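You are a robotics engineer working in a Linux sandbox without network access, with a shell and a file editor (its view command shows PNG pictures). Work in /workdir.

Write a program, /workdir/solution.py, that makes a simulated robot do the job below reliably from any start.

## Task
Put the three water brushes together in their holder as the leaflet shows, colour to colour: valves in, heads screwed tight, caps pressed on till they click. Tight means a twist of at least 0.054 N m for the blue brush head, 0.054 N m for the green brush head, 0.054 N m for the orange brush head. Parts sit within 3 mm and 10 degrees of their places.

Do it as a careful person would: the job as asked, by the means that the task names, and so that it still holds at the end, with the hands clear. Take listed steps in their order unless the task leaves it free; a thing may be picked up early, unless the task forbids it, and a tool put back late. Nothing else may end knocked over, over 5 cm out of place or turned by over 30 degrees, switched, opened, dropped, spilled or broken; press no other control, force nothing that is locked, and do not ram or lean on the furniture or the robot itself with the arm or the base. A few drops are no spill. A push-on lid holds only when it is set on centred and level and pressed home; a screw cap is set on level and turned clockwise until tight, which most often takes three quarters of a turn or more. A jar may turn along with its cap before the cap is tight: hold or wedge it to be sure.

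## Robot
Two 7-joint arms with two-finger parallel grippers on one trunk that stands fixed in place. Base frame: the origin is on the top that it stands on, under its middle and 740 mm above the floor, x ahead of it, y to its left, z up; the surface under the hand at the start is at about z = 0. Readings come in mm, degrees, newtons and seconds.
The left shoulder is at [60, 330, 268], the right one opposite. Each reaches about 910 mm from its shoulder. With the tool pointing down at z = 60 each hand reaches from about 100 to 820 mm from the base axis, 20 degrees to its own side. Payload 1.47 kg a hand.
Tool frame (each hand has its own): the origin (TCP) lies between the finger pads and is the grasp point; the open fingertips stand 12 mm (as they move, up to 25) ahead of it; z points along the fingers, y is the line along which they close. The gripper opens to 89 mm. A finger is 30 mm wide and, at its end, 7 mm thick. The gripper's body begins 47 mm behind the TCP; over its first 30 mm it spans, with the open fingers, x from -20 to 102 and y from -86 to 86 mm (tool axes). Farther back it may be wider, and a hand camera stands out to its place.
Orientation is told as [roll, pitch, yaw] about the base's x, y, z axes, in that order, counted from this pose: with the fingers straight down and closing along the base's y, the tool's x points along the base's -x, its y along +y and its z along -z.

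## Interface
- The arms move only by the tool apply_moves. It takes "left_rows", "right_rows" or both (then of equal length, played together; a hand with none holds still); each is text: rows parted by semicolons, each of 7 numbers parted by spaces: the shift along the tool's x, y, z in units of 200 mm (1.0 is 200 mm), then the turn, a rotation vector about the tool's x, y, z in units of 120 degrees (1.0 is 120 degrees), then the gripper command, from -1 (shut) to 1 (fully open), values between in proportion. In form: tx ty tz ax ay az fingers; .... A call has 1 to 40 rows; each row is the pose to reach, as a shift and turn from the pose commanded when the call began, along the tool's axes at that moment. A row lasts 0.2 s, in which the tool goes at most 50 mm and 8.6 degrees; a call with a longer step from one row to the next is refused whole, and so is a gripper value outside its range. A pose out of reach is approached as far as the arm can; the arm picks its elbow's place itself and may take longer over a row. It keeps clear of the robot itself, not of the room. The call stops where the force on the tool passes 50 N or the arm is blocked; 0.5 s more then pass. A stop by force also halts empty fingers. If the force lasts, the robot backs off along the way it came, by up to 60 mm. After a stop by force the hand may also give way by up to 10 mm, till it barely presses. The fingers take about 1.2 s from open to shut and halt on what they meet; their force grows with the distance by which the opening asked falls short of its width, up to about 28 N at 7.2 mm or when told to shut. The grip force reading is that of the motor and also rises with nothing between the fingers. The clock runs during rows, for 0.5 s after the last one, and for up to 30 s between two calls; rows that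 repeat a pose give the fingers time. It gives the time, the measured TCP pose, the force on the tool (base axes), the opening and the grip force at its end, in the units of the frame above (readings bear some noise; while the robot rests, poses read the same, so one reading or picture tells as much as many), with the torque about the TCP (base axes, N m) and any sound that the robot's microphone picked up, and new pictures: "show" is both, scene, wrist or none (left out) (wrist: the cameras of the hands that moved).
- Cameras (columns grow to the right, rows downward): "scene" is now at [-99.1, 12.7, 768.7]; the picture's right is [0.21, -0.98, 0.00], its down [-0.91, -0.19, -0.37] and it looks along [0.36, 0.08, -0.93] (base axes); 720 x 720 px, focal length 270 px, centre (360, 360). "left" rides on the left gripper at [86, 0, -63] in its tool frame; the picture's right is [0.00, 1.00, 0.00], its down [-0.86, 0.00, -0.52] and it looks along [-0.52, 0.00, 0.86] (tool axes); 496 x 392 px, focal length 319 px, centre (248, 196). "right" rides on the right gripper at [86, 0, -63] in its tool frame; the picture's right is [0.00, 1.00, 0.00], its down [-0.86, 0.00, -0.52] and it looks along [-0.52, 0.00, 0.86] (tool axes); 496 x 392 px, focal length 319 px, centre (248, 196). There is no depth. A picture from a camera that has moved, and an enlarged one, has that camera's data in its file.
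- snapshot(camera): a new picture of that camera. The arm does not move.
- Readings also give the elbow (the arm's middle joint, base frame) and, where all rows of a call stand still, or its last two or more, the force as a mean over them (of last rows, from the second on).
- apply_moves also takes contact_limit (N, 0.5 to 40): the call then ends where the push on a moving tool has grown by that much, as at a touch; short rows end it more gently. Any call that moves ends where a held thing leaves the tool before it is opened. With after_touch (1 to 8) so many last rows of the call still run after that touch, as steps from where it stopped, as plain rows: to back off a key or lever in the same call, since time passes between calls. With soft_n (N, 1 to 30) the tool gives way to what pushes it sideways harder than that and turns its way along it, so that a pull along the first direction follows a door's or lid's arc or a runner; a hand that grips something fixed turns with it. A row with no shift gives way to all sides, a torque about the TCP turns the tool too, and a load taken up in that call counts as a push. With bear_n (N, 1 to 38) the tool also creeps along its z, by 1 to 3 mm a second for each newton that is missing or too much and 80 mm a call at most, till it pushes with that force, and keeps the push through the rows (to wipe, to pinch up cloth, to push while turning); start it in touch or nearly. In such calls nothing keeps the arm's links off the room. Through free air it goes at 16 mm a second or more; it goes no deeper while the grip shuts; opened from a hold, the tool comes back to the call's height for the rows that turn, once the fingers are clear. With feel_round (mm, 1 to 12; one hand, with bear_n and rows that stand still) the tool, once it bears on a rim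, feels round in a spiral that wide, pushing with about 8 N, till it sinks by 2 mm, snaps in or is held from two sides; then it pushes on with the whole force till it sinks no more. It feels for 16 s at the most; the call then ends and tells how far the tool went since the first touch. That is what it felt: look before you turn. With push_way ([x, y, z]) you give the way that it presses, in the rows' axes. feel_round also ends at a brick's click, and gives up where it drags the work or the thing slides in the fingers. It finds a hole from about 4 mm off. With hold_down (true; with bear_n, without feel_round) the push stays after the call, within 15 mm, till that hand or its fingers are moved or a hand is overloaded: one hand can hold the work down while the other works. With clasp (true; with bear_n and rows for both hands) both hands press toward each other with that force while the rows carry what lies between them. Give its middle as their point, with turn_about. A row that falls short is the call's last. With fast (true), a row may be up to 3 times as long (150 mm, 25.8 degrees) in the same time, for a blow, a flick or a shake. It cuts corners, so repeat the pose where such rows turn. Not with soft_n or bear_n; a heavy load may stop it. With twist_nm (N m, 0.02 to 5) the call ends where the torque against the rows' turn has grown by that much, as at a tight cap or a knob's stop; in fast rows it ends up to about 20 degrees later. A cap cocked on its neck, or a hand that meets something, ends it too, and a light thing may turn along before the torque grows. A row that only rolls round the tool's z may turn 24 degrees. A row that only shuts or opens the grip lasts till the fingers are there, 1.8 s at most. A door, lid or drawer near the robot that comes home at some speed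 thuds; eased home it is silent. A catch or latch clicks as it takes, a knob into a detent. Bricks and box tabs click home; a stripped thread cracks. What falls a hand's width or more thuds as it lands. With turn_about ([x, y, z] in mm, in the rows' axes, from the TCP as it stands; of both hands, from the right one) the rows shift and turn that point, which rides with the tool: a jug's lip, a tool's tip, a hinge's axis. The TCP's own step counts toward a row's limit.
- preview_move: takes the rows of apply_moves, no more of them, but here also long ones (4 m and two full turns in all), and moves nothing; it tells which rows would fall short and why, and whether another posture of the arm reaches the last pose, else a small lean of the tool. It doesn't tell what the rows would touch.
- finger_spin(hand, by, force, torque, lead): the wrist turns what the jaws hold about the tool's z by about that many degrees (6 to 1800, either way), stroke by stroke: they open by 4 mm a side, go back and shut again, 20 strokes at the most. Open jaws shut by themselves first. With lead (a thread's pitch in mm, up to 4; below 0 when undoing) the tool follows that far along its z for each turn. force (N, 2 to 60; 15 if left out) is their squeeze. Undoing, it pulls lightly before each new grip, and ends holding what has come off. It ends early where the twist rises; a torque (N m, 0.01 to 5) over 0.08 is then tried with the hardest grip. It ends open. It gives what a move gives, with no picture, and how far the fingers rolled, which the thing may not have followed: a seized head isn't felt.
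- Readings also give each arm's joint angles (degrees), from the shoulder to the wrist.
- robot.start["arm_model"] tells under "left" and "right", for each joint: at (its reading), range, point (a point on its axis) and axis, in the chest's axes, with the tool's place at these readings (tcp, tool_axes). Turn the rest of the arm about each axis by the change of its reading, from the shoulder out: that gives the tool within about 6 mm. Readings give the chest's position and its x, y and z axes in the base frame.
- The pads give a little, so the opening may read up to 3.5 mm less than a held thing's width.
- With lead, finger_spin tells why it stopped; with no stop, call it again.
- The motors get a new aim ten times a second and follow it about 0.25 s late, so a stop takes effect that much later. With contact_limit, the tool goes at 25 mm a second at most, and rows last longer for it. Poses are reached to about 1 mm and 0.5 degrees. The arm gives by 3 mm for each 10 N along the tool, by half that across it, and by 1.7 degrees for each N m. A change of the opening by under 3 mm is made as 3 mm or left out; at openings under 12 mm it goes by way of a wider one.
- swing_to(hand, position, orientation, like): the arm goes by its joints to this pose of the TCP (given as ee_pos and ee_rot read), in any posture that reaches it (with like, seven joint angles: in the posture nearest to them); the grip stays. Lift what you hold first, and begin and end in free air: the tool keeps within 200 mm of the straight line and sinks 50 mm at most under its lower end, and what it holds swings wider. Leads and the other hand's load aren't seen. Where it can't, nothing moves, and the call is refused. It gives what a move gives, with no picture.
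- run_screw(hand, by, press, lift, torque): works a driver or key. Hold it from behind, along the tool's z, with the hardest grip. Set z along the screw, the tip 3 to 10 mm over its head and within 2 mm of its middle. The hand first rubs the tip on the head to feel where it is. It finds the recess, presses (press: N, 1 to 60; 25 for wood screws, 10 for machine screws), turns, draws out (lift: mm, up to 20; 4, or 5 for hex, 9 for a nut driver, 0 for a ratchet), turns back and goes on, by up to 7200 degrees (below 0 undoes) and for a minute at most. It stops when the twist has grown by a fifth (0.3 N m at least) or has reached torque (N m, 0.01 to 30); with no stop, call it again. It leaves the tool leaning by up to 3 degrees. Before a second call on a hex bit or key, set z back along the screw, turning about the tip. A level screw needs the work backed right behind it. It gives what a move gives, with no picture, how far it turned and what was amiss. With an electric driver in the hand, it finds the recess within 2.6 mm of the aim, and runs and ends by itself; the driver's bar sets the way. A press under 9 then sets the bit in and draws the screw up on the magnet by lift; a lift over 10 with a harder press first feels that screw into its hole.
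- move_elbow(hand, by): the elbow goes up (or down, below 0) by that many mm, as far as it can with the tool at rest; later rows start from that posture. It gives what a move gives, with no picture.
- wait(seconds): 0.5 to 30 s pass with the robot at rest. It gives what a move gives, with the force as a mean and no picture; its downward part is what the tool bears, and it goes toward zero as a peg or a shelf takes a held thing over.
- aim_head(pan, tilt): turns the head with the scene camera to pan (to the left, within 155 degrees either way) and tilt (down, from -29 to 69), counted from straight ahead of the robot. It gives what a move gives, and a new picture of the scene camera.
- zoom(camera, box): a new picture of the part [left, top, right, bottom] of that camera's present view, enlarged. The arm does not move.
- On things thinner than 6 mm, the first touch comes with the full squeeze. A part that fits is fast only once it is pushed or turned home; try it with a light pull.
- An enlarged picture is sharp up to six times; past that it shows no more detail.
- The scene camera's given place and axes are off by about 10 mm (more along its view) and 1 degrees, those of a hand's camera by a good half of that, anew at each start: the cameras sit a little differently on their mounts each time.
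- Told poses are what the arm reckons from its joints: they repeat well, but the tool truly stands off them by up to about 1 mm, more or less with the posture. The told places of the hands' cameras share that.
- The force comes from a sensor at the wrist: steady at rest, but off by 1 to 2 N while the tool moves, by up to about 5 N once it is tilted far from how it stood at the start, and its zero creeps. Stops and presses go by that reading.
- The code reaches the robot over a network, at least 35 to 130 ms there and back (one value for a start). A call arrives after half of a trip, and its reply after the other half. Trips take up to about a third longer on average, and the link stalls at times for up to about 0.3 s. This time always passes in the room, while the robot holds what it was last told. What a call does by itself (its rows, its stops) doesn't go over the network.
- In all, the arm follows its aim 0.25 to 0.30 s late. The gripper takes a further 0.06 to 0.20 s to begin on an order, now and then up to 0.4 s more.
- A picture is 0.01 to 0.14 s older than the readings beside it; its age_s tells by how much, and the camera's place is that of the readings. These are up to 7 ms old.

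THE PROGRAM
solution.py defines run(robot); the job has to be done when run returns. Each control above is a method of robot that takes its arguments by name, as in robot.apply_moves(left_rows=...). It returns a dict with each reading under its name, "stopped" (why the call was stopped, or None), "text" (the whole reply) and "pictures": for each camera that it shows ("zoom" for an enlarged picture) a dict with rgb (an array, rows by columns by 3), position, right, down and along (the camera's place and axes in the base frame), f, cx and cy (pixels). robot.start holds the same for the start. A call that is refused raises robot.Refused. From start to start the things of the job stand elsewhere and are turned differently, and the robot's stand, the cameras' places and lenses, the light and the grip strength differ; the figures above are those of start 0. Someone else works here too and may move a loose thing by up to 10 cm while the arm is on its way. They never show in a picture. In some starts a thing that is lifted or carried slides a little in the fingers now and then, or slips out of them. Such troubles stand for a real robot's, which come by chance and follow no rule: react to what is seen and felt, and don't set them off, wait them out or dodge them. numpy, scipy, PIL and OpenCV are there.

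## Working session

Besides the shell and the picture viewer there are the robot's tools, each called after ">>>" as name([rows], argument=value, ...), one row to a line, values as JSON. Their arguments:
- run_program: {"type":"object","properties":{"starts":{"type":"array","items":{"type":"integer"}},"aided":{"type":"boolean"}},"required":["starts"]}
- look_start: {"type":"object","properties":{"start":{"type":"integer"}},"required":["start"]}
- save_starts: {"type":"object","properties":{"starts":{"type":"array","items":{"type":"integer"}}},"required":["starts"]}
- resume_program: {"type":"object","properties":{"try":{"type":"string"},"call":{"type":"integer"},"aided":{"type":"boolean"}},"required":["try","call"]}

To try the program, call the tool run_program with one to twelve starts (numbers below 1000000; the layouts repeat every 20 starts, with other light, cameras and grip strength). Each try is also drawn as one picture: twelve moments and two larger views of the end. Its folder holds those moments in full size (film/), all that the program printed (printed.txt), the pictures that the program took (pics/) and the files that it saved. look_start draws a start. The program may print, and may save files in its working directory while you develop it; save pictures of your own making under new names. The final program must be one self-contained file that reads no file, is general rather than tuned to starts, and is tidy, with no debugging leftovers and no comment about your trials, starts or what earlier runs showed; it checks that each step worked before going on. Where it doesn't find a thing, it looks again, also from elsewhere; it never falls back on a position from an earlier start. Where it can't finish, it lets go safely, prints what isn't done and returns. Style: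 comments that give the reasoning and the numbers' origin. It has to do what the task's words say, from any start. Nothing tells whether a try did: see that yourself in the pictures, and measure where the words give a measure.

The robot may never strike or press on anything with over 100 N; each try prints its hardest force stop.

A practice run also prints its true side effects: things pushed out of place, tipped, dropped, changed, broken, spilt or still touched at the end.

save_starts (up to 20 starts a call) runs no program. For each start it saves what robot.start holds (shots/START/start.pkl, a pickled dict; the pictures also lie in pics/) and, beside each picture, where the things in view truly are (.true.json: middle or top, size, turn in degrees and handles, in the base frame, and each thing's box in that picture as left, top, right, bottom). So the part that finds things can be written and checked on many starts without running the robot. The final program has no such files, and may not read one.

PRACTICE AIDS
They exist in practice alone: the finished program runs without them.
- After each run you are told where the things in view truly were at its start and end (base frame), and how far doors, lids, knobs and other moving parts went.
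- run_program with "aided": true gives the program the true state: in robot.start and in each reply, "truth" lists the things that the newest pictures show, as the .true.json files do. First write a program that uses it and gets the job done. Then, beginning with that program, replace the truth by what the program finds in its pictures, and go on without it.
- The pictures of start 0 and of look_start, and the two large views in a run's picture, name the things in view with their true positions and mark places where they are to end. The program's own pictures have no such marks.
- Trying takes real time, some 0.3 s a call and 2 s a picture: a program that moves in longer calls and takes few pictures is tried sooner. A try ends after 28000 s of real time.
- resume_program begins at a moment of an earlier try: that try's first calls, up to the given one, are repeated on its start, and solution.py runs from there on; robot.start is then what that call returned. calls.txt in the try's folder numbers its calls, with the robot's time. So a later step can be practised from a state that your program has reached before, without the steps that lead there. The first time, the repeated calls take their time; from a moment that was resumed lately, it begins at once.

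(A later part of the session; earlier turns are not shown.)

```bash
cd /workdir; cat src/i_plan.py src/j_scout.py
```

```text
# ---------------------------------------------------------------------------------------------------
# Choosing how to grip a part and how to set it in
# ---------------------------------------------------------------------------------------------------

STAND_OFF = 55.0  # how far from a part the hand looks at it before it closes in

Hold = collections.namedtuple("Hold", "tool cost fit_to_set")
Grasp = collections.namedtuple("Grasp", "hand tool opening way posture cost")


@functools.lru_cache
def holds(kind):
    """Tool poses in a part's frame that have its axis between the pads, the hand on its +x side."""
    shape, found = shape_of(kind, COLOURS[0]), []
    (first, last), tip = shape.grip, fingertip(2 * shape.radius)
    pad_middle, pad_half = np.array([0, tip - PAD_LENGTH / 2]), np.array([PAD_HALF_WIDTH, PAD_LENGTH / 2]) - PAD_CORNER
    wanted = min(14, last - first - 0.8)  # the length of axis between the pads that holds a part straight
    axis = np.arange(-80, 80, 0.1)[:, None] * UP
    # The pads reach past the axis by depth: nearly to the table, half as far, or (standing parts) to their middle.
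    depths = {shape.radius - 1.3: 0.0, shape.radius / 2: 1.5, PAD_HALF_WIDTH: 0.0}
    for lean, side, depth in itertools.product(range(0, 151, 15), (1, -1), depths):
        tool = turn(y=lean) @ frame((0, 0, 0), -UP, (side, 0, 0))
        tool[0, 3] = PAD_CORNER - depth - (pad_middle @ tool[0, :3:2] - pad_half @ np.abs(tool[0, :3:2]))
        on_pad = corner_distance(np.abs(carry(inverse(tool), axis)[:, ::2] - pad_middle) - pad_half) < PAD_CORNER
        low, high = axis[on_pad, 2][[0, -1]]
        for inset in np.linspace(0.8, last - first - wanted, 1 + int(last - first) // 14):
            rise = first + inset - low if lean <= 90 else last - inset - high
            length = min(last, high + rise) - max(first, low + rise)
            # The own camera should see the part's lower end and its seat from the side, not from above.
            view = unit((shift(z=rise) @ tool @ CAMERA_MOUNT)[:3, 3] - first * UP)
            cost = depths[depth] + 3 * max(0, 1 - length / wanted) + 1.5 * view[2] ** 2 + (lean > 135)
            found.append(Hold(shift(z=rise) @ tool, cost, lean <= 105 and (shape.square or abs(view[2]) < 0.9)))
    return found


def crowding(room, wanted):
    return 3 * np.maximum(0, 1 - room / wanted) ** 2


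def plan_setting(hand, part, hold, seat, leeway=0.0):
    """From which side to set a part, held like this, on its seat: (turn about the seat, posture, cost).

    With some leeway the fingers may come down on the brush or the holder that much before the part is home.
    """
    world, shape = hand.world, part.shape
    turns = np.array([turn(z=angle) for angle in range(0, 360, 90 if shape.square else 20)])
    tools = seat @ turns @ hold
    load = gripper_balls(2 * shape.radius + 10)
    lift = shift(z=shape.sinks + 35)
    ways = np.stack([lift @ tools, tools, tools @ shift(z=-STAND_OFF / 2), tools @ shift(z=-STAND_OFF)], 1)
    large = world.clearance(carry_balls(ways, load[load[:, 3] > 4]), part).min(1)
    fingers = world.clearance(carry_balls(tools, gripper_balls(2 * shape.radius)), part)
    best = (None, None, np.inf)
    for k in np.flatnonzero((large > 3 - leeway) & (fingers > 0.3 - leeway)):
        posture, cost = hand.postures(ways[k], load)
        cost += crowding(large[k], 12)
        best = min(best, (turns[k], posture, cost), key=lambda option: option[2])
    return best


def clear_grasps(part, world, to_set):
    """The grasps for which the gripper has room, the cheapest first: (cost, hold, tool, opening, way)."""
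    shape, options, chance = part.shape, [], np.random.default_rng(part.failures)
    usable = [k for k, hold in enumerate(holds(part.kind)) if hold.fit_to_set or not to_set]
    rolls = np.array([turn(z=angle) for angle in range(0, 360, 90 if shape.square else 15)])
    index, tools = np.repeat(usable, len(rolls)), np.vstack([part.pose @ rolls @ holds(part.kind)[k].tool for k in usable])
    keep = (tools[:, 2, 2] < -0.45) & (np.abs(tools[:, 2, 1]) < 0.55)
    index, tools = index[keep], tools[keep]
    body = carry_balls(part.pose, shape.balls * (1, 1, 1, 0.8))
    bedded_in = world.clearance(body, part)  # below zero for a part that is stuck half way onto its seat
    # The hand closes in from above, within the plane of its pads, or else along its fingers.
    from_above = unit(UP - tools[:, 2, 1, None] * tools[:, :3, 1])
    for (play, price), (ways, toll) in itertools.product(((6, 0), (2.2, 1.2)), ((from_above, 0), (-tools[:, :3, 2], 0.5))):
        opening = 2 * (shape.radius + play)
        alive, room = np.arange(len(tools)), np.full(len(tools), np.inf)
        for back, least in ((0, 0.8), (8, 1.5), (22, 1.5), (38, 1.5), (STAND_OFF, 4)):
            balls = carry_balls(tools[alive], gripper_balls(opening))
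            balls[..., :3] += back * ways[alive, None]
            # Large balls are drawn less exactly and ride farther from the camera's aim: 3 mm more for them.
            balls[..., 3] += 3 * (balls[..., 3] > 6)
            gaps = world.clearance(balls, part)
            if back:
                room[alive] = np.minimum(room[alive], gaps)
                lifted = body[None].repeat(len(alive), 0)
                lifted[..., :3] += back * ways[alive, None]
                gaps[world.clearance(lifted, part) < min(bedded_in, 0) - 0.5] = 0
            alive = alive[gaps > least]
        for k in alive:
            cost = holds(part.kind)[index[k]].cost + price + toll + crowding(room[k], 7)
            cost += 5 * abs(tools[k, 2, 1]) + 8 * max(0, tools[k, 2, 2] + 0.65)
            cost += chance.uniform(0, 2 * part.failures)  # what has failed is not tried in just the same way
            options.append((cost, index[k], tools[k], opening, ways[k]))
    return sorted(options, key=lambda option: option[0])


def plan_grasp(part, hands, seat=None):
    """The best grasp of a part; with a seat, one in which it can be set there without gripping it anew."""
    settings, postures, best = {}, {}, None
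    for cost, k, tool, opening, way in clear_grasps(part, hands[0].world, seat is not None):
        if best is not None and (cost + 1 > best.cost or len(postures) > 40):
            break
        for hand in hands:
            # Grasps that differ by a few mm only are alike to the arm.
            key = (hand.name, *np.round(tool[:3, :3], 1).flat, *np.round(way, 1))
            if key not in postures:
                postures[key] = hand.postures([shift(*STAND_OFF * way) @ tool, tool], gripper_balls(opening))
            posture, total = postures[key][0], cost + postures[key][1]
            if seat is not None and total < (np.inf if best is None else best.cost):
                if (hand.name, k) not in settings:
                    settings[hand.name, k] = plan_setting(hand, part, holds(part.kind)[k].tool, seat)[2]
                total += settings[hand.name, k]
            if total < (np.inf if best is None else best.cost):
                best = Grasp(hand, inverse(part.pose) @ tool, opening, way, posture, total)
    return best


@contextlib.contextmanager
def imagined(part, place):
    """Plan as if a part were somewhere else."""
    real, part.pose = part.pose, place
    try:
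        yield
    finally:
        part.pose = real


def placings(hand, part, foot):
    """The ways in which a hand can put what it holds on this spot: (cost, pose at rest, tool, posture)."""
    world, shape, hold, options = hand.world, part.shape, inverse(hand.in_hand), []
    upright = part.kind == "valve" and hold[2, 2] < -0.45
    load = gripper_balls(2 * shape.radius + 10)
    for yaw in range(0, 360, 45):
        place = resting_poses(shape, foot, [yaw])[1 if upright else 0]
        # Pads that reach past the part would meet the table first; the part then falls the last bit.
        tool = shift(z=max(0, 1 - (carry_balls(place @ hold, load) @ (0, 0, 1, -1)).min())) @ place @ hold
        room = world.clearance(carry_balls(shift(z=10) @ tool, load), part)
        if room > 8 and world.distance(carry(place, shape.balls[:, :3]), part, floor=False).min() > 30:
            posture, cost = hand.postures([shift(z=STAND_OFF) @ tool, tool], load)
            if posture is not None:
                options.append((cost + 0.15 * np.abs(posture - hand.q).sum(), place, tool, posture))
    return sorted(options, key=lambda option: option[0])


def plan_putting_aside(hand, part, hands):
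    """Where to put a held part so that it can be gripped well afterwards: (pose at rest, tool, posture)."""
    world, best = hand.world, (np.inf,)
    spots = np.array([(x, y, 0.0) for x in range(130, 500, 25) for y in range(-200, 450, 25)])
    # Free table at hand height is wanted, and some way off the holder, where the brushes will stand.
    space = np.minimum(world.distance(spots + 8 * UP, part, floor=False),
                       np.linalg.norm((spots - world.holder[:3, 3]) * (1, 0.6, 0), axis=1) - 55)
    merit = np.minimum(space, 100) - 0.05 * np.linalg.norm(spots - hand.tool[:3, 3], axis=1)
    for _ in range(12):
        foot = spots[merit.argmax()]
        merit[np.linalg.norm(spots - foot, axis=1) < 60] = -np.inf
        for cost, place, tool, posture in placings(hand, part, foot)[:5]:
            if best[0] > 2.5:
                with imagined(part, place):
                    grasp = plan_grasp(part, hands, world.seat(part))
                cost = cost / 2 + (100 if grasp is None else grasp.cost)
                best = min(best, (cost, place, tool, posture), key=lambda option: option[0])
        if best[0] < 100:
            break
    if np.isinf(best[0]):
        raise Setback(f"there is no free place for the {part}")
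    return best[1:]


def finger_room(shape, place, world, part):
    """How much room there is for the fingers on both sides of a lying part, at its best spot."""
    spots = np.linspace(shape.grip[0] + 4, shape.grip[1] - 4, 5)
    probes = [[(up, side * (shape.radius + out), z + along) for side in (-1, 1) for along in (-10, 0, 10)
               for up, out in ((0, 5), (22, 9))] for z in spots]
    return world.distance(carry(place, probes), part, floor=False).min(1).max()


def plan_drag(part, hands):
    """How to draw a part out of a tight place with the shut fingertips on top of it.

    Drawn along its axis the part follows the fingers; drawn across, a round part rolls half as far.
    Gives the hand, its posture, the tool's pose on the part, the stroke, and the part's pose after it.
    """
    world, shape = hands[0].world, part.shape
    along = heading(part.yaw)
    across, load, options = np.cross(UP, along), gripper_balls(0), []
    crest = carry(part.pose, [np.mean(shape.grip) * UP])[0] + shape.radius * UP
    balls = carry_balls(part.pose, shape.balls)
    now = world.clearance(balls + (0, 0, 4, 0), part)
    for forth, aside in itertools.product((0, -20, 20, -40, 40), (0, -6, 6, -12, 12, -18, 18)):
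        move = forth * along + aside * across
        path = [balls + (*(move * share + 4 * UP), 0) for share in (0.25, 0.5, 0.75, 1)]
        if not move.any() or world.clearance(np.vstack(path), part) < min(now, 1) - 0.5:
            continue
        gain = min(finger_room(shape, shift(*move) @ part.pose, world, part), 12) - 0.04 * np.linalg.norm(move)
        rolled = 0 if shape.square else aside
        stroke = move + rolled * across
        for side, offset in itertools.product((1, -1), (0, -4, 4, -8, 8, -11, 11)):
            # The tips' end face is flat for 12 mm to either side; the part must stay under it while it rolls.
            if abs(offset + rolled) <= 11:
                tool = frame(crest + offset * across + fingertip(0) * UP, -UP, side * across)
                tools = np.array([shift(*stroke * share) @ tool for share in (0, 0.5, 1)])
                room = world.clearance(carry_balls(tools, load), part).min()
                if room > 1.5:
                    options.append((crowding(room, 5) + abs(offset + rolled / 2) / 20 - gain, tool, stroke, move))
    for _, tool, stroke, move in sorted(options, key=lambda option: option[0])[:30]:
        for hand in sorted(hands, key=lambda one: np.linalg.norm(one.arm.shoulder - crest)):
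            posture, _ = hand.postures([shift(z=STAND_OFF) @ tool, tool, shift(*stroke) @ tool], load)
            if posture is not None:
                return hand, posture, tool, stroke, shift(*move) @ part.pose
    raise Setback(f"the fingers cannot get at the {part}")

# ---------------------------------------------------------------------------------------------------
# Going round to look
# ---------------------------------------------------------------------------------------------------

# Where a camera stands (x, y, z) and the places (x, y) that it is aimed at. The first round covers the
# table within the arms' reach twice over; the second looks from nearer the robot and from the sides.
ROUNDS = ([((x, y, 410), [(440, y), (210, y)]) for x, y in ((380, 340), (370, 170), (370, 30), (380, -140))],
          [((x, y, 360), [(x + 190, y), (x - 60, y + aside)])
           for x, y, aside in ((290, 420, 20), (230, 210, 0), (230, 20, 0), (260, -200, -60))])
SEEN = 0.5  # a part that is there has 0.6 or more of its outline on edges, one that is not below 0.45


class Scout:
    """Keeps the map of the table and the poses of the loose parts up to date."""

    def __init__(self, world, hands):
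        self.world, self.hands = world, hands

    def by_reach(self, point):
        """The hands, the one on that side first. The work lies about 100 mm left of the robot's middle."""
        return self.hands if point[1] > 100 else self.hands[::-1]

    def wide_pictures(self, stations):
        pictures = []
        for eye, aims in stations:
            hand = self.by_reach(eye)[0]
            for aim in aims:
                posture, _ = hand.viewpoint(np.array(eye, float), (*aim, 0))
                if posture is not None:
                    with contextlib.suppress(Setback):  # the other pictures overlap this one
                        hand.go_to(posture, FULL_OPENING)
                        pictures.append(hand.picture())
        return pictures

    def set_up(self, pictures):
        """Learn the table's tint and the cameras' true places, and find the holder."""
        world, own = self.world, [[p for p in pictures if p.hand is hand] for hand in self.hands]
        table = np.dstack([MAP_POINTS, np.zeros(MAP_SHAPE)])[50:210:4, 75:435:4]  # mostly bare, near the robot
        for hand, some in zip(self.hands, own):
            hand.table_tint = np.median(np.vstack([tint(p.sample(p.rgb, p.project(table)))[p.inside(p.project(table))]
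                                                   for p in some]), 0)
            calibrate(hand, some)
        holder = find_fixture(PATCHES, 2 * HOLDER_HALF[2], pictures, world, range(0, 360, 6))
        if holder is not None:
            add_holder(world, holder)
            board = find_fixture(BOARD, BOARD_HALF[2], pictures, world, range(0, 180, 6))
            landmarks = [(outline_of(PATCHES), holder)] + [(outline_of(BOARD), board)] * (board is not None)
            for hand, some in zip(self.hands, own):
                calibrate(hand, some, landmarks, world.hidden)
            add_holder(world, find_fixture(PATCHES, 2 * HOLDER_HALF[2], pictures, world, range(0, 360, 6)))

    def survey(self, wanted):
        """Map the table, check the known parts and find the lost ones; look from elsewhere for the wanted ones."""
        world, pictures = self.world, []
        for stations in ROUNDS:
            pictures += self.wide_pictures(stations)
            if world.holder is None:
                self.set_up(pictures)
            if world.holder is None:
                continue
            world.boxes = {name: box for name, box in world.boxes.items() if not name.startswith(("board", "peg"))}
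            board = find_fixture(BOARD, BOARD_HALF[2], pictures, world, range(0, 180, 6))
            if board is not None:
                add_board(world, board, pictures)
            for part in world.parts:
                if part.pose is not None and not part.seated:
                    if fit_part(part, part.pose, pictures, world.hidden, (1, 1, 2), (2.5, 1.5))[1] < SEEN:
                        part.pose = None
            map_table(world, pictures)
            self.find_lost(Search(pictures, world))
            map_clutter(world)
            if all(part.pose is not None for part in wanted):
                return
        raise Setback("the holder is not to be seen" if world.holder is None else
                      "not to be seen: " + ", ".join(str(part) for part in wanted if part.pose is None))

    def find_lost(self, search):
        """Give each lost part its likeliest place, then go and look closely; if it is not there, try the next."""
        held, choices = [hand.held for hand in self.hands], {}
        lost = [part for part in self.world.parts if part.pose is None and part not in held]
        for part in sorted(lost, key=lambda one: one.kind == "valve"):  # other parts have dark spots too
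            choices[part] = []
            for score, foot, yaw in search.spots(part):
                place, support = best_pose(part, foot, yaw, search.pictures, self.world)
                choices[part].append((support + score / 2, place))
                if support > 0.7 and score > 0.55:
                    break
            choices[part].sort(key=lambda choice: -choice[0])
            part.pose = choices[part][0][1] if choices[part] else None
        for part in sorted((one for one in lost if one.pose is not None), key=lambda one: -one.middle[1]):
            if self.inspect(part):
                continue
            first = carry(choices[part][0][1], [part.shape.length / 2 * UP])[0]
            for _, foot, yaw in [spot for spot in search.spots(part) if np.linalg.norm(spot[1] - first) > 20][:4]:
                part.pose, support = best_pose(part, foot, yaw, search.pictures, self.world)
                if support > 0.3 and self.inspect(part):
                    break
                part.pose = None

    def take_view(self, hands, middle, ways, sights, without=(), beside=None):
        """Bring a camera to where it sees middle well; gives its hand, or None. The ways to the eye are (vector, cost).

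        Each of the sights, sets of points, should be mostly in view. Beside is a hand that stays where it is.
        """
        world, rated, views = self.world, [], []
        screens, other = ([], np.zeros((0, 4))), None
        if beside is not None:
            screens, other = beside.screens(), beside.body()
            other = np.vstack([other + (0, 0, -30, 0), other + (0, 0, 30, 0)])  # it will still rise and sink
        for way, cost in ways:
            eye = middle + way
            if world.distance(eye[None]) > 35 and world.fixed_distance(np.linspace(middle + way / 3, eye, 8)).min() > 0:
                if other is None or gap_between(np.r_[eye, 30][None], other) > ARM_GAP:
                    hidden = [world.blocked(points, eye, screens, without).mean() for points in sights]
                    rated.append((cost + 12 * sum(share ** 2 for share in hidden), eye))
        rated = [(cost, eye, hand) for cost, eye in sorted(rated, key=lambda option: option[0])[:40]
                 for hand in hands if np.linalg.norm(eye - hand.arm.shoulder) < 850]
        for _ in range(4):
            # A posture costs at least about 2.5, so the eyes that cannot come out best need no posture yet.
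            while rated and rated[0][0] + 2.5 < min((view[0] for view in views), default=np.inf):
                cost, eye, hand = rated.pop(0)
                posture, strain = hand.viewpoint(eye, middle, other)
                if posture is not None:
                    views = sorted(views + [(cost + strain, hand, posture)], key=lambda view: view[0])
            if views:
                _, hand, posture = views.pop(0)
                with contextlib.suppress(Setback):
                    (hand.go_to if beside is None else hand.travel)(posture, FULL_OPENING)
                    return hand
        return None

    def close_picture(self, around, ways, sights, without=()):
        middle = around.mean(0)
        hand = self.take_view(self.by_reach(middle), middle, ways, sights, without)
        if hand is None:
            raise Setback("no camera can be brought near")
        return hand.picture(around)

    def post_observer(self, hand, sights, without):
        """Bring the other camera to where it sees what this hand's own cannot: how far off things are."""
        middle = np.vstack(sights).mean(0)
        sight_line = unit(middle - (hand.tool @ CAMERA_MOUNT)[:3, 3])
        ways = [(distance * direction(azimuth, rise), 10 * (direction(azimuth, rise) @ sight_line) ** 2 + distance / 200)
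                for azimuth in range(0, 360, 15) for rise in (6, 16, 28, 42) for distance in (280, 360, 450)]
        ways = [way for way in ways if way[1] < 9]
        return self.take_view([hand.other], middle, ways, sights, without, hand) is not None

    def inspect(self, part, doubt=0.0):
        """Look at a part from both ends and set its pose right; forget it if it is not within doubt mm of there."""
        world, middle, yaw = self.world, part.middle, part.yaw
        around = middle + (part.shape.length / 2 + 14 + doubt) * np.vstack([np.eye(3), -np.eye(3)])
        slants = ((40, 55, 0), (-40, 55, 0), (0, 62, 0.5), (40, 72, 1), (-40, 72, 1), (0, 85, 2))  # swing, rise, cost
        pictures = [self.close_picture(around, [(260 * direction(yaw + side + swing, rise), cost) for swing, rise, cost in slants],
                                       [carry(part.pose, part.shape.balls[:, :3]) + 3 * UP]) for side in (0, 180)]
        feet = [middle] + [middle + doubt * heading(angle) for angle in range(0, 360, 60) if doubt]
        fits = [fit_part(part, part.pose, pictures, world.hidden, (3, 2, 8), (4, 2.5, 1.5, 1, 0.7))]
        for foot in feet:
            fits.append(best_pose(part, np.r_[foot[:2], world.ground(foot[:2])], yaw, pictures, world))
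            if fits[-1][1] > 0.75:
                break
        place, support = likeliest(part, fits)
        part.pose = bedded(part.shape, place, world) if support > SEEN else None
        return support > SEEN
```

```bash
cd /workdir; cat src/k_job.py
```

```text
# ---------------------------------------------------------------------------------------------------
# The job
# ---------------------------------------------------------------------------------------------------

KINDS = ("barrel", "valve", "head", "cap")  # the leaflet's steps
FINE = (4, 2.5, 1.5, 1, 0.7)  # reaches of a fit in close pictures
THREAD_PITCH, THREAD_RISE = 1.5, 4.4  # a head stands this much higher before its three turns
TIGHT = 0.12  # N m: twice what is asked, since the wrist reads to 0.01 only; a head bears 0.3
# For each kind: how far above its seat a part is surely in, and the step in which the mouth is searched for.
ENTRY = {"barrel": (20, 2.0), "valve": (5, 0.9), "head": (THREAD_RISE + 4, 0.7), "cap": (6, 1.2)}
# The middle and two rings of a hexagonal grid, each taken crosswise.
SEARCH = np.array([radius * heading(first + angle)[:2] for radius, first in ((1, 0), (1.73, 30), (2, 0))
                   for angle in (0, 180, 60, 240, 120, 300)])


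class Job:
    def __init__(self, robot):
        self.world, readings = World(), dict(robot.start)
        self.hands = [Hand(robot, name, readings, self.world) for name in ("left", "right")]
        self.hands[0].other, self.hands[1].other = self.hands[::-1]
        self.world.pedestals = [hand.arm.shoulder for hand in self.hands]
        for hand in self.hands:  # the walls are no nearer than where the arms are
            self.world.walls = np.maximum(self.world.walls, (hand.body()[:, :2] + hand.body()[:, 3:]).max(0) + 15)
        self.world.parts = [Part(kind, colour) for kind in KINDS for colour in COLOURS]
        self.scout = Scout(self.world, self.hands)
        self.finished, self.clicked = [], []

    # Taking and putting down

    def look_before_touching(self, hand, part, posture, opening):
        """Bring a hand near a part and give the part's pose as that hand sees it, which is what its fingers need."""
        hand.go_to(posture, FULL_OPENING, sink=False)  # fingers less far apart would hide the part
        pictures = hand.look_both_ways(carry(part.pose, part.shape.bounds(9)))
        starts = [part.pose]
        if part.kind == "cap":  # its ends are much alike, and here they are seen best
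            starts.append(part.pose @ shift(z=part.shape.length) @ turn(x=180))
        hidden = functools.partial(self.world.hidden, without=self.world.brush(part.colour))  # it may be stuck on it
        fits = [fit_part(part, start, pictures, hidden, (2, 0.8, 3), FINE, slack=0.1) for start in starts]
        place, support = likeliest(part, fits)
        note(f"look {part}", support=[f[1] for f in fits], moved=(inverse(part.pose) @ place)[:3, 3], turned=rotation_vector(inverse(part.pose) @ place))
        if support < SEEN:
            part.pose, part.seated = None, False
            raise Setback(f"the {part} is not where it was")
        ends = [(0, 0, 0), (0, 0, part.shape.length)]
        if np.linalg.norm(carry(place, ends) - carry(part.pose, ends), axis=1).max() > 6:
            part.pose = bedded(part.shape, place, self.world)
            raise Setback(f"the {part} lies otherwise than was planned for")
        hand.grip(opening)
        hand.glide(posture)
        return place

    def pick(self, part, grasp):
        hand, shape = grasp.hand, part.shape
        place = self.look_before_touching(hand, part, grasp.posture, grasp.opening)
        tool = place @ grasp.tool
        hand.way_out = shift(*STAND_OFF * grasp.way) @ tool
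        hand.line(shift(*(shape.radius + 20) * grasp.way) @ tool, step=15, rest=1)
        if not hand.line(shift(*6 * grasp.way) @ tool, step=3, contact_limit=5):
            hand.line(tool, step=1.5, rest=1, contact_limit=5)
        if np.linalg.norm(hand.tool[:3, 3] - tool[:3, 3]) > 2.5:
            hand.back_out()
            self.scout.inspect(part, doubt=6)
            raise Setback(f"the fingers met something on their way to the {part}")
        hand.grip(0)
        if not -3.5 < hand.opening - 2 * shape.radius < 2.5:
            hand.grip(grasp.opening)
            hand.back_out()
            self.scout.inspect(part, doubt=6)
            raise Setback(f"the fingers did not shut on the {part} as they should")
        # The pads have brought the part's axis into the plane between them.
        origin, axis = (inverse(hand.tool) @ place)[:3, [3, 2]].T * (1, 0, 1)
        hand.held, hand.in_hand, part.pose = part, frame(origin, axis, (1e-3, 0, -1)), None
        hand.back_out()

    def look_in_hand(self, hand, pictures):
        """Find how the held part sits now: it may have slid or turned in the plane between the pads.

        The hand's own camera lies in that plane, so it takes a second picture, from the side, to tell.
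        """
        part, shape = hand.held, hand.held.shape
        tool = pictures[0].told @ inverse(CAMERA_MOUNT)
        start, pivot = tool @ hand.in_hand, np.clip(inverse(hand.in_hand)[2, 3] - 15, *shape.grip)
        outline = outline_of(shape.pieces)
        spread = (3, 0.5, 3, 1, 8, 0.5) if len(pictures) > 1 else (0.02, 0.5, 1, 1, 0.05, 0.5)
        place, support = fit(outline, start, pictures, spread, FINE[1:], self.world.hidden, pivot, 0.02)
        if support < 0.6 and len(pictures) > 1:
            starts = [varied(start, (across, 0, along, 0, lean, 0), pivot)
                      for across, along in ((0, 0), (-5, 0), (5, 0), (0, -6), (0, 6)) for lean in (0, -15, 15)]
            fits = [fit(outline, one, pictures, spread, (6,) + FINE, self.world.hidden, pivot, 0.02) for one in starts]
            place, support = max([(place, support + 0.03)] + fits, key=lambda found: found[1])
        change = inverse(start) @ place
        note(f"in hand {part}", n=len(pictures), support=support, moved=change[:3, 3], turned=rotation_vector(change))
        if support < 0.35:
            raise Setback(f"the {part} is not seen well in the fingers")
        hand.in_hand = inverse(tool) @ place

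    def release(self, hand, place):
        part, hand.held = hand.held, None
        part.pose = place
        hand.grip(2 * part.shape.radius + 10)

    def put_aside(self, hand):
        """Put the held part down on free table."""
        part = hand.held
        place, tool, posture = plan_putting_aside(hand, part, self.hands)
        note(f"aside {part}", at=place[:3, 3], axis=place[:3, 2])
        hand.go_to(posture)
        hand.way_out = shift(z=STAND_OFF) @ tool
        hand.line(shift(z=14) @ tool, step=15)
        hand.line(shift(z=-3) @ tool, step=1.2, contact_limit=4)
        self.release(hand, place)
        hand.back_out()
        self.scout.inspect(part, doubt=8)

    def drag(self, part):
        """Draw a part away from what it lies against."""
        hand, posture, tool, stroke, after = plan_drag(part, self.hands)
        note(f"drag {part}", stroke=stroke)
        place = self.look_before_touching(hand, part, posture, 0)
        tool = shift(*carry(place, [part.shape.length / 2 * UP])[0] - part.middle) @ tool
        hand.way_out = shift(z=STAND_OFF) @ tool
        hand.line(shift(z=10) @ tool, step=15)
        if hand.line(shift(z=-5) @ tool, step=1.2, contact_limit=4) and hand.tool[2, 3] < tool[2, 3] + 4:
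            hand.line(shift(z=-1.5) @ hand.aim)  # the arm gives 3 mm for 10 N, so this bears with 5 N
            hand.line(shift(*stroke) @ hand.aim, step=2, contact_limit=10)
            part.pose, hand.way_out = after, shift(z=STAND_OFF) @ hand.tool
        hand.back_out()
        self.scout.inspect(part, doubt=8)

    def free_up(self, part):
        """Move a part that cannot be gripped in a way fit for setting it in: one drag, or one carry."""
        grasp = plan_grasp(part, self.hands)
        if grasp is None:
            self.drag(part)
            return False
        self.pick(part, grasp)
        self.put_aside(grasp.hand)
        return True

    def awkward_parts(self):
        """Go through the job in thought, to find the parts that will be out of reach when their turn comes."""
        awkward = []
        with contextlib.ExitStack() as thought:
            for part in self.world.parts:
                if part.pose is not None and plan_grasp(part, self.hands, self.world.seat(part)) is None:
                    awkward.append(part)
                thought.enter_context(imagined(part, self.world.seat(part)))
        return awkward

    # Setting in

    def look_at_stack(self, part, base, pictures, play):
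        """The pose of the socket's floor under the brush that a part belongs to, which may be play mm off.

        The brush's seated parts are fitted as one body; before there are any, the holder's patches.
        """
        beneath = self.world.brush(part.colour)
        pieces = [(name, corners + one.shape.seat * UP) for one in beneath for name, corners in one.shape.pieces]
        patches = inverse(self.world.seat(Part("barrel", part.colour))) @ self.world.holder
        pieces = pieces or [(name, carry(patches, corners)) for name, corners in PATCHES]
        lean = play / 2 if beneath else 0.1  # the socket lets a barrel lean and turn a little
        place, support = fit(outline_of(pieces), base, pictures, (play, play, play, lean, lean, 6 * lean),
                             (6,) * (play > 2) + FINE, functools.partial(self.world.hidden, without=beneath),
                             part.shape.mouth[2], 0.08)
        note(f"stack {part}", by=pictures[0].hand.name, support=support, moved=(carry(place, [part.shape.mouth]) - carry(base, [part.shape.mouth]))[0], turned=rotation_vector(inverse(base) @ place))
        if support < 0.35:
            raise Setback(f"the place for the {part} is not seen well")
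        return place

    def line_up(self, hand, base, target, watched):
        """Measure the held part and its seat in the same pictures, so that the cameras' errors cancel."""
        part = hand.held
        around = np.vstack([carry(base, target), carry(hand.tool @ hand.in_hand, part.shape.bounds(9, 0, 40))])
        pictures = [hand.picture(around)]
        base = self.look_at_stack(part, base, pictures, 0.3)
        if watched:
            side = hand.other.picture(around)
            with contextlib.suppress(Setback):
                # The two arms' ideas of a place differ by about 2 mm; the seat tells by how much.
                seen = self.look_at_stack(part, base, [side], 3)
                side.told = shift(*(base - seen)[:3] @ (*part.shape.mouth, 1)) @ side.told
                pictures.append(side)
        self.look_in_hand(hand, pictures)
        return base

    @staticmethod
    def feel_for_mouth(hand, tool_at):
        """Lower the held part gently at spots round its aim, till it goes in; gives whether it has.

        Rubbing would drag the brush along, so it is lifted between the spots, but only just: a head that
        has got over the valve is kept on it, which then guides it to the neck.
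        """
        (sure, step), height = ENTRY[hand.held.kind], hand.held.shape.sinks + 1
        for offset in np.vstack([(0, 0), step * SEARCH]):
            hand.reach(tool_at(height + 2, offset), step=4)
            hand.line(tool_at(-0.5, offset), step=1.3, contact_limit=4.5)
            height = hand.tool[2, 3] - tool_at(0)[2, 3]
            note(f"peck {hand.held}", offset=offset, height=height, heard=hand.heard)
            if height < sure:
                return True
        return False

    def set_in(self, hand):
        """Bring the held part over its seat, line it up by sight, lower it till it is in, and let go."""
        part, world, shape = hand.held, self.world, hand.held.shape
        spin, posture, _ = plan_setting(hand, part, inverse(hand.in_hand), world.seat(part), leeway=3)
        if posture is None:
            raise Setback(f"the {part} cannot be set in as it is held")
        hand.go_to(posture)
        base = world.seat(part) @ shift(z=-shape.seat)
        target = box_corners((28, 30, 0) if part.kind == "barrel" else (14, 14, 16)) + shape.mouth
        target[:, 2] -= 12 * (part.kind != "barrel")
        base = self.look_at_stack(part, base, hand.look_both_ways(carry(base, target)), 2)

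        def tool_at(height, offset=(0, 0)):
            seat = pose(world.holder[:3, :3], carry(base, [shape.mouth])[0] - shape.sinks * UP)
            return seat @ spin @ shift(*offset, height) @ inverse(hand.in_hand)

        hand.way_out = hand.aim
        hand.line(tool_at(shape.sinks + 20), step=10, contact_limit=5)
        sights = [carry(hand.tool @ hand.in_hand, shape.skin(0, 9 if part.kind == "valve" else 40)),
                  carry(base, (target - target.mean(0)) * 0.6 + target.mean(0))]
        watched = self.scout.post_observer(hand, sights, world.brush(part.colour))
        base, hand.heard = self.line_up(hand, base, target, watched), ""
        for _ in range(3):
            hand.way_out = tool_at(shape.sinks + 35)
            hand.reach(tool_at(shape.sinks + 8), step=10)
            base = self.line_up(hand, base, target, watched)
            if self.feel_for_mouth(hand, tool_at):
                break
        else:
            raise Setback(f"the {part} does not go in")
        if "snap" in hand.heard:
            self.clicked.append(part)
        hand.way_out, part.seated = hand.tool @ shift(z=-STAND_OFF), True
        self.release(hand, world.seat(part) @ shift(z=THREAD_RISE * (part.kind == "head")))
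        hand.back_out()

    def find_on_brush(self, part, seat, pictures):
        """The pose of a part that should be on its seat. If it is not, it counts as loose again."""
        shape = part.shape
        beneath = self.world.brush(part.colour) if part.kind != "valve" else [part]  # the neck hides a valve's stem
        hidden = functools.partial(self.world.hidden, without=beneath)
        fits = [fit_part(part, seat @ shift(z=z), pictures, hidden, (1, 3, 1.5), FINE, slack=0.1)
                for z in np.arange(0, shape.sinks + 3, 5)]
        # A long part's sides fit at any height, so a higher place has to fit clearly better.
        place, support = max(fits, key=lambda found: found[1] - 0.1 * (abs(found[0][2, 3] - part.pose[2, 3]) > 3))
        height = place[2, 3] - seat[2, 3]
        note(f"seated {part}", height=height, support=support, off=(inverse(seat) @ place)[:2, 3], tilt=tilt_of(place))
        if support < 0.35 or height > ENTRY[part.kind][0] + 2:
            part.pose, part.seated = place if support > SEEN else None, False
            raise Setback(f"the {part} has not stayed in its place")
        return place

    def check_seated(self, part):
        """Measure from the side how high a part sits, against the holder's patches in the same picture."""
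        world, seat = self.world, self.world.seat(part)
        top = carry(seat, part.shape.skin(part.shape.sinks if part.kind in ("barrel", "valve") else 0, np.inf))
        patches = carry(world.holder, np.vstack([corners for _, corners in PATCHES]))
        around = np.vstack([carry(seat, part.shape.bounds(15, part.shape.length - 18)), patches])
        ways = [(distance * direction(azimuth, rise), rise / 20)
                for azimuth in range(0, 360, 20) for rise in (20, 35) for distance in (280, 360)]
        picture = self.scout.close_picture(around, ways, [top, patches], world.brush(part.colour))
        holder, _ = fit(outline_of(PATCHES), world.holder, [picture], (2, 2, 2, 0.2, 0.2, 0.5), FINE, world.hidden)
        seat = holder @ inverse(world.holder) @ seat
        height = self.find_on_brush(part, seat, [picture])[2, 3] - seat[2, 3]
        if height > 3:
            raise Setback(f"the {part} stands {height:.0f} mm too high")

    # Making fast

    def from_above(self, part, tip_height, opening):
        """Bring a hand over a seated part, fingers down: the hand, and its pose with the tips at that height on it."""
        options, load = [], gripper_balls(opening)
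        for hand, yaw in itertools.product(self.hands, range(0, 360, 45)):
            tool = frame(carry(part.pose, [(tip_height + fingertip(opening)) * UP])[0], -UP, heading(yaw))
            posture, cost = hand.postures([shift(z=STAND_OFF) @ tool, tool], load)
            if posture is not None:
                cost += crowding(self.world.clearance(carry_balls(tool, load[load[:, 3] > 6])), 25)
                cost += 0.3 * posture[6] ** 2 + 0.1 * np.abs(posture - hand.q).sum()  # the wrist needs room to roll
                options.append((cost, hand, posture, tool))
        if not options:
            raise Setback("no hand can get above the holder")
        _, hand, posture, tool = min(options, key=lambda option: option[0])
        hand.go_to(posture, opening)
        place = self.find_on_brush(part, self.world.seat(part), hand.look_both_ways(carry(part.pose, part.shape.bounds(9))))
        tool = shift(*(place - part.pose)[:3] @ (0, 0, tip_height, 1)) @ tool
        hand.way_out = shift(z=STAND_OFF) @ tool
        return hand, tool

    def screw_tight(self, head):
        """Spin the head down its thread, then try it with a twist of its own."""
        hand, tool = self.from_above(head, 7, 34)
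        if hand.line(tool, step=6, rest=1, contact_limit=6):
            raise Setback(f"the fingers met something on their way to the {head}")
        try:
            for _ in range(5):
                hand.call("finger_spin", may_stop=True, hand=hand.name, by=1440, lead=THREAD_PITCH, torque=TIGHT)
                hand.aim = hand.tool
                note("spun", rolled=hand.readings.get("fingers rolled"), z=hand.tool[2, 3] - tool[2, 3])
                if self.is_tight(hand, head):
                    break
            else:
                raise Setback(f"the {head} does not get tight")
        finally:
            hand.grip(34)
            hand.back_out()
        head.pose = self.world.seat(head)

    @staticmethod
    def is_tight(hand, head):
        """Clockwise is a positive roll. The barrel first turns by its play in the socket, about 11 degrees."""
        hand.grip(34)
        if hand.q[6] * hand.arm.roll_sign > np.radians(90):
            hand.line(hand.aim @ turn(z=-80))
        hand.grip(0)
        if abs(hand.opening - 2 * head.shape.radius) > 3.5:
            raise Setback(f"the {head} is not between the fingers")
        before = hand.read("torque")[2]
        tight = hand.line(hand.aim @ turn(z=60), degrees=2, twist_nm=TIGHT)
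        twist = abs(hand.read("torque")[2] - before)
        note("twist", twist=twist, tight=tight)
        hand.grip(34)
        return tight

    def press_home(self, cap):
        """Push on the cap with the shut fingertips, a step at a time, till it clicks."""
        hand, tool = self.from_above(cap, cap.shape.length, 0)
        hand.line(shift(z=7) @ tool, step=15, rest=2)
        idle, push, hand.heard = hand.read("contact_force")[2], 0.0, ""
        try:
            if not hand.line(shift(z=-5) @ tool, step=1, contact_limit=4):
                raise Setback(f"the {cap} is not felt on its brush")
            # Push fits take up to 35 N, and the robot stops by itself at 50 N.
            for _ in range(14):
                if "snap" in hand.heard or push > 39:
                    break
                hand.line(hand.aim @ shift(z=1.2), rest=2)
                push = hand.read("contact_force")[2] - idle
            note("press", push=push, heard=hand.heard)
        finally:
            hand.back_out()
        if "snap" not in hand.heard:
            raise Setback(f"the {cap} has not clicked")
        self.clicked.append(cap)

    # The whole

    def recover(self):
        """After a setback: get the fingers out, and put down what they still hold."""
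        for hand in self.hands:
            hand.back_out()
            if hand.held is not None:
                self.put_aside(hand)

    def persist(self, part, step, tries):
        """Repeat a step, which tells when it has reached its end; gives whether it has."""
        setbacks = 0
        for _ in range(tries + 8):
            try:
                self.recover()
                if step(part):
                    return True
            except Setback as setback:
                print(f"Setback: {setback}")
                part.failures += 1
                setbacks += 1
                if setbacks == tries:
                    break
        return False

    def make_room(self, part):
        if part.pose is None:
            self.scout.survey([part])
        return self.free_up(part)

    def mount(self, part):
        if not part.seated:
            if part.pose is None:
                self.scout.survey([part])
            grasp = plan_grasp(part, self.hands, self.world.seat(part))
            if grasp is None:
                self.free_up(part)
                return False
            self.pick(part, grasp)
            self.set_in(grasp.hand)
        if part.kind == "head":
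            self.screw_tight(part)
        if part.kind == "cap" and part not in self.clicked:
            self.press_home(part)
        self.check_seated(part)
        return True

    def assemble(self):
        parts = self.world.parts
        self.persist(parts[0], lambda _: self.scout.survey(parts) or True, 2)
        if self.world.holder is None:
            return
        # While no brush stands in the holder there is more room to move such parts.
        for part in self.awkward_parts():
            self.persist(part, self.make_room, 3)
        for k, part in enumerate(parts):
            beneath = parts[k - len(COLOURS)] if k >= len(COLOURS) else None
            if (beneath is None or beneath in self.finished) and self.persist(part, self.mount, 6):
                self.finished.append(part)
                print(f"Done: {part}")

    def leave(self):
        with contextlib.suppress(Setback):
            self.recover()
        for hand in self.hands:
            with contextlib.suppress(Setback):
                hand.park()


def run(robot):
    job = Job(robot)
    try:
        job.assemble()
    finally:
        job.leave()
    missing = [str(part) for part in job.world.parts if part not in job.finished]
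    print("Not done: " + ", ".join(missing) if missing else "All three brushes are put together.")
```

```bash
cd /workdir; cat src/e_shapes.py; cat dev/harness.py dev/ed.py dev/st.py dev/t15.py dev/v.sh
```

```text
# ---------------------------------------------------------------------------------------------------
# The things of the job (sizes measured in enlarged pictures)
# ---------------------------------------------------------------------------------------------------

COLOURS = ("orange", "green", "blue")  # the sockets in the order of the holder's y axis
HOLDER_HALF, SOCKET_PITCH, SOCKET_DEPTH = np.array([25.5, 87.5, 19.75]), 58.0, 32.0
BOARD_HALF, PEG_PITCH, PEG_TOP = np.array([75.0, 80.0, 7.0]), 52.0, 23.0


def ring(radius, z, square=False):
    """Points round a circle, or round a square of this half width whose corners are rounded to 2 mm."""
    angles = (np.arange(32) + 0.5) * np.pi / 16
    ways = np.column_stack([np.cos(angles), np.sin(angles)])
    return np.column_stack([np.sign(ways) * (radius - 2) + 2 * ways if square else radius * ways, np.full(32, z)])


def box_corners(half):
    return np.array(list(itertools.product((-1, 1), repeat=3))) * half


class Shape:
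    """A part, with z along its axis from the end that goes in first, as convex pieces of one colour.

    A piece is a list of (z, radius). A mark is a flat disc on top: (colour, z, radius).
    """

    def __init__(self, colour, profiles, grip, seat, sinks, stands, square=False, mark=None, bristles=0.0, droop=0.0):
        self.colour, self.square = colour, square
        self.pieces = [(colour, np.vstack([ring(r, z, square and k == 0) for z, r in profile]))
                       for k, profile in enumerate(profiles)]
        self.mark = mark and (mark[0], ring(mark[2], mark[1]))
        self.grip = grip  # the stretch of the axis over which the part has its full, even width
        self.seat, self.sinks = seat, sinks  # how high it sits over the socket's floor, and how deep it goes in
        self.mouth = (seat + sinks) * UP  # where its lower end is as it begins to go in
        self.stands = stands  # the ways up in which it can stand
        self.droop = droop  # how far the axis dips when the part lies on the table
        self.profile = np.vstack(profiles).astype(float)
        self.length, self.radius = self.profile.max(0) + (bristles, 0)
        self.rest_height = self.radius - self.length / 2 * np.sin(np.radians(droop))  # of its middle, lying
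        self.balls = np.array([(0, 0, z, self.radius_at(z)) for z in np.linspace(4, self.length - 4, 9)])

    def bounds(self, margin, low=0.0, high=np.inf):
        """The corners of a box round a stretch of the part."""
        high = min(high, self.length)
        return box_corners(np.add((self.radius, self.radius, (high - low) / 2), margin)) + (low + high) / 2 * UP

    def skin(self, low, high):
        """Points all over a stretch of the part."""
        return np.vstack([ring(self.radius_at(z), z)[::4] for z in np.linspace(low, min(high, self.profile[-1, 0]), 6)])

    def radius_at(self, z):
        return np.interp(z, *self.profile.T)


def shape_of(kind, colour):
    if kind == "barrel":
        return Shape("pale " + colour, [[(0, 5.6), (2, 7.5), (83, 7.5), (84.6, 6.5)], [(84.6, 6), (96.5, 5.9)]],
                     grip=(2, 83), seat=0, sinks=SOCKET_DEPTH, stands=(1,), square=True)
    if kind == "valve":
        return Shape("black", [[(0, 2.5), (0.6, 3), (9.8, 3)], [(9.8, 5.95), (17, 5.95), (18, 5)]],
                     grip=(10, 17), seat=86.7, sinks=9.8, stands=(1, -1), mark=("white", 18, 3))
    if kind == "head":
        return Shape("deep " + colour, [[(0, 10), (17.3, 9.85)], [(17.3, 8.05), (27.6, 8.05), (38.8, 3.3)]],
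                     grip=(0, 17), seat=84.6, sinks=20, stands=(1,), bristles=16.2, droop=8)
    return Shape("pale " + colour, [[(0, 10.2), (12, 10.25), (42, 9.8), (45, 8.1)]], grip=(0, 42), seat=102.4, sinks=37.5, stands=(1, -1))


class Part:
    def __init__(self, kind, colour):
        self.kind, self.colour, self.shape = kind, colour, shape_of(kind, colour)
        self.pose = None  # None while it is not known where it is
        self.seated = False
        self.failures = 0

    def __str__(self):
        return f"valve of the {self.colour} brush" if self.kind == "valve" else f"{self.colour} {self.kind}"

    @property
    def middle(self):
        return carry(self.pose, [(0, 0, self.shape.length / 2)])[0]

    @property
    def yaw(self):
        return np.degrees(np.arctan2(self.pose[1, 2], self.pose[0, 2]))

    def distance(self, points):
        local = (points - self.pose[:3, 3]) @ self.pose[:3, :3]
        z, half = local[..., 2], self.shape.length / 2
        out = np.abs(local[..., :2]).max(-1) if self.shape.square else np.linalg.norm(local[..., :2], axis=-1)
        return corner_distance(np.stack([out - self.shape.radius_at(z), np.abs(z - half) - half], -1))


# ======== dev harness (not part of the final program) ========
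import pickle as _pk, sys as _sys, time as _time, os as _os, traceback as _tb
_job = run
_fit0,_fits,_Picture0,_cases,_world=fit,[],Picture,[],[]
class Picture(_Picture0):
    def __init__(s,data,hand):
        _Picture0.__init__(s,data,hand); s.call=data.get('call'); s.tool=hand.tool; _world[:]=[hand.world]
def fit(outline,start,pictures,spread,reaches,hidden=None,pivot=0.0,slack=0.7):
    r=_fit0(outline,start,pictures,spread,reaches,hidden,pivot,slack)
    _fits.append(dict(model={n:c.cell_contents for n,c in zip(outline.__code__.co_freevars,outline.__closure__)},start=start,spread=spread,reaches=reaches,pivot=pivot,slack=slack,place=r[0],support=r[1],
        pics=[dict(call=p.call,hand=p.hand.name,err=p.hand.camera_error,tint=p.hand.table_tint,screens=p.screens,told=p.told,tool=p.tool) for p in pictures if len(pictures)<5]))
    return r
def note(what,**kw):
    f=lambda v: np.round(v,2).tolist() if not isinstance(v,(str,bool,type(None))) else v
    print('*',what,' '.join(f'{k}={f(v)}' for k,v in kw.items()))
    if not _cases: _cases.append(open('cases.pkl','wb'))
    w=_world[0] if _world else None
    _pk.dump(dict(what=what,kw=kw,call=REC.n,fits=_fits[-12:],boxes=w and w.boxes,holder=w and w.holder,parts=w and [(p.kind,p.colour,p.pose,p.seated) for p in w.parts]),_cases[0]); _cases[0].flush(); _fits.clear()
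def _short(v):
    if isinstance(v,str): return v if len(v)<60 else '%d rows, last %s'%(v.count(';')+1,v.split(';')[-1])
    if isinstance(v,(list,tuple)): return [round(x,1) for x in v]
    return v
class _Rec:
    def __init__(s,robot,replay=None):
        s._r=robot; s.Refused=robot.Refused; s.n=0; s.replay=replay or []; s.truth={}; s.f=open('calls.pkl','wb')
        s.start=s.replay[0][2] if s.replay else robot.start
        s._keep('start',{},s.start)
    def _keep(s,name,kw,rep):
        r=rep
        if isinstance(rep,dict):
            for t in rep.get('truth') or []: s.truth[t['name']]=t
            r=dict(rep); r['pictures']={k:{a:(cv2.imencode('.png',b)[1] if a=='rgb' else b) for a,b in p.items()} for k,p in (rep.get('pictures') or {}).items()}
        _pk.dump((name,kw,r),s.f); s.f.flush()
    def __getattr__(s,name):
        def f(**kw):
            s.n+=1
            try:
                if s.n<len(s.replay):
                    nm,k0,rep=s.replay[s.n]
                    if nm!=name: print('REPLAY MISMATCH',s.n,nm,name); raise SystemExit
                    if isinstance(rep,str): raise s.Refused(rep)
                else: rep=getattr(s._r,name)(**kw)
            except s.Refused as e:
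                s._keep(name,kw,str(e)); print('  #%d %s REFUSED %s'%(s.n,name,e)); raise
            for p in (rep.get('pictures') or {}).values(): p['call']=s.n
            s._keep(name,kw,rep)
            h=kw.get('hand') or kw.get('camera') or ('left' if 'left_rows' in kw else 'right')
            if name in('snapshot','zoom'): print('  #%d %s %s'%(s.n,name,h))
            else:
                extra=[l for l in rep['text'].split('\n') if not l.startswith(('stopped','t:','left_','right_','chest','left joints','right joints','head pan','truth'))]
                print('  #%d t%.0f %s %s'%(s.n,rep['t'],name[:6],h[0]),rep[h+'_ee_pos'],rep[h+'_ee_rot'],'F',rep[h+'_contact_force'],'Tz',rep[h+'_torque'][2],'w',rep[h+'_grip_width'],'q',[round(x) for x in rep[h+'_joint angles']],
                      {k:_short(v) for k,v in kw.items() if k not in('hand','position','orientation','left_rows','right_rows','push_way')} or '',(rep['stopped'] or '')[:140],extra or '')
            return rep
        return f
def load_calls(path,upto=None):
    out=[]
    with open(path,'rb') as f:
        while upto is None or len(out)<=upto:
            try: c=_pk.load(f)
            except Exception: break
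            if isinstance(c[2],dict):
                for p in c[2]['pictures'].values(): p['rgb']=cv2.imdecode(p['rgb'],1)
            out.append(c)
    return out
def run(robot):
    out=_sys.stdout; _sys.stdout=open('log.txt','w',buffering=1); t0=_time.process_time()
    global REC
    REC=_Rec(robot,load_calls(*REPLAY) if REPLAY else None)
    try: _job(REC)
    except Exception: _tb.print_exc(file=_sys.stdout)
    import resource; print('cpu',round(_time.process_time()-t0),'MB',resource.getrusage(0).ru_maxrss//1024); _sys.stdout.flush()
    out.write(''.join([l for l in open('log.txt') if not l.startswith(('  ','*','Done'))][-4:])[-400:]); _sys.stdout=out
def _state(hands,what,**kw):
    w=hands[0].world
    _pk.dump(dict(what=what,call=REC.n,kw=kw,world={k:v for k,v in w.__dict__.items() if k not in('parts','bare')},parts=[(p.kind,p.colour,p.pose,p.seated,p.failures) for p in w.parts],
        readings={k:v for k,v in hands[0].readings.items() if k not in('pictures','truth','text')},hands=[(h.name,h.held and w.parts.index(h.held),h.in_hand) for h in hands]),open('states.pkl','ab'))
_route0,_drag0,_aside0,_grasp0=Hand.route,plan_drag,plan_putting_aside,plan_grasp
def _route(s,goal):
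    try: return _route0(s,goal)
    except Setback:
        ends=np.array([s.q,goal]); print('* NOWAY',s.name,np.degrees(ends).round().tolist(),s.room(ends).round().tolist(),[f.name for f in _tb.extract_stack()[-6:-2]]); _state([s,s.other],'route',goal=goal); raise
Hand.route=_route
def plan_drag(part,hands):
    _state(hands,'drag',part=hands[0].world.parts.index(part)); return _drag0(part,hands)
def plan_putting_aside(hand,part,hands):
    _state(hands,'aside',hand=hand.name,part=hand.world.parts.index(part)); return _aside0(hand,part,hands)
def sub(fn,a,b,n=1):
    s=open(fn).read(); assert s.count(a)>=1,(fn,a[:60]); assert n!=1 or s.count(a)==1,(fn,'many',a[:60]); open(fn,'w').write(s.replace(a,b))
def between(fn,a,b,new):
    s=open(fn).read(); i=s.index(a); j=s.index(b,i) if b else len(s); open(fn,'w').write(s[:i]+new+s[j:])
A,B,C,D,E,F,G,H,I,S,J=['/workdir/src/'+n+'.py' for n in 'a_head b_geom c_arm d_world e_shapes f_picture g_see h_hand i_plan j_scout k_job'.split()]
exec(open('/workdir/dev/data.py').read())
def states(run,d=None):
    out=[]; path=f'/tmp/replay/{run}/states.pkl' if os.path.exists(f'/tmp/replay/{run}/states.pkl') else f'/workdir/runs/{run}/states.pkl'
    with open(path,'rb') as f:
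        while True:
            try: out.append(pickle.load(f))
            except Exception: break
    start=pickle.load(open(f'/workdir/runs/{run}/calls.pkl','rb'))[2]
    for p in start['pictures'].values(): p['rgb']=cv2.imdecode(p['rgb'],1)
    for s in out: s['start']=start
    return out
def restore(s):
    rd,world,H=rig(s['start']); rd.update(s['readings']); world.__dict__.update(s['world'])
    for k,c,P,seated,fails in s['parts']:
        p=Part(k,c); p.pose,p.seated,p.failures=P,seated,fails; world.parts.append(p)
    for n,held,ih in s['hands']:
        H[n].held=None if held is None else world.parts[held]; H[n].in_hand=ih; H[n].aim=H[n].tool
    return world,H
def plan_picture(world,centre,r=150,size=450):
    g=np.linspace(r,-r,size); X,Y=np.meshgrid(centre[0]+g,centre[1]+g,indexing='ij'); P=np.dstack([X,Y,np.full_like(X,8)])
    return np.dstack([(world.fixed_distance(P)<0)*120+60,(world.part_distance(P)<0)*190+60,np.full_like(X,60)]).astype(np.uint8)
exec(open('/workdir/dev/data.py').read())
import sys,time
def setup(n):
    world,H,W,Z,T=loadw(n); P,keep,log=pickle.load(open(f'/tmp/q{n}.pkl','rb'))
    for kind,c,P0 in P:
        part=Part(kind,c); part.pose=bedded(part.shape,P0,world); world.parts.append(part)
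    world.parts.sort(key=lambda p:('barrel','valve','head','cap').index(p.kind))
    return world,list(H.values())
def seat_of(world,part): return world.holder@shift(0,(COLOURS.index(part.colour)-1)*58,part.shape.seat-32)
def one(n):
    world,hands=setup(n); t0=time.time(); out=[]; bad=[]; old=[p.pose for p in world.parts]
    for part in world.parts:
        g=plan_grasp(part,hands,seat_of(world,part))
        if g is None or g.cost>8: bad.append(part)
        out.append('--' if g is None else f"{g.hand.name[0]}{np.degrees(np.arccos(-g.tool[2,2])):.0f}{'+' if g.tool[2,0]<=0 else '-'}{g.cost:.1f}")
        part.pose=seat_of(world,part)
    for p,o in zip(world.parts,old): p.pose=o
    r=f'{n} '+' '.join(out)+f' {time.time()-t0:.0f}s'
    for part in bad:
        g=plan_grasp(part,hands); r+=f"\n      {part} at {part.middle.round()} tilt {tilt_of(part.pose):.0f} any grasp: {None if g is None else round(g.cost,1)}"
    return r
if __name__=='__main__':
    from multiprocessing import Pool
    cv2.setNumThreads(1)
    for r in Pool(2).imap(one,eval(sys.argv[1])): print(r,flush=True)
#!/bin/bash
# v.sh RUNGLOB : notes only, compact
for d in /workdir/runs/$1; do echo "== $(basename $d)"; grep -v '^  #' $d/log.txt | sed 's/ of the//; s/ brush//; s/support=/s=/; s/moved=/m=/; s/turned=/t=/; s/, /,/g' | uniq | cut -c1-${2:-150}; done
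```

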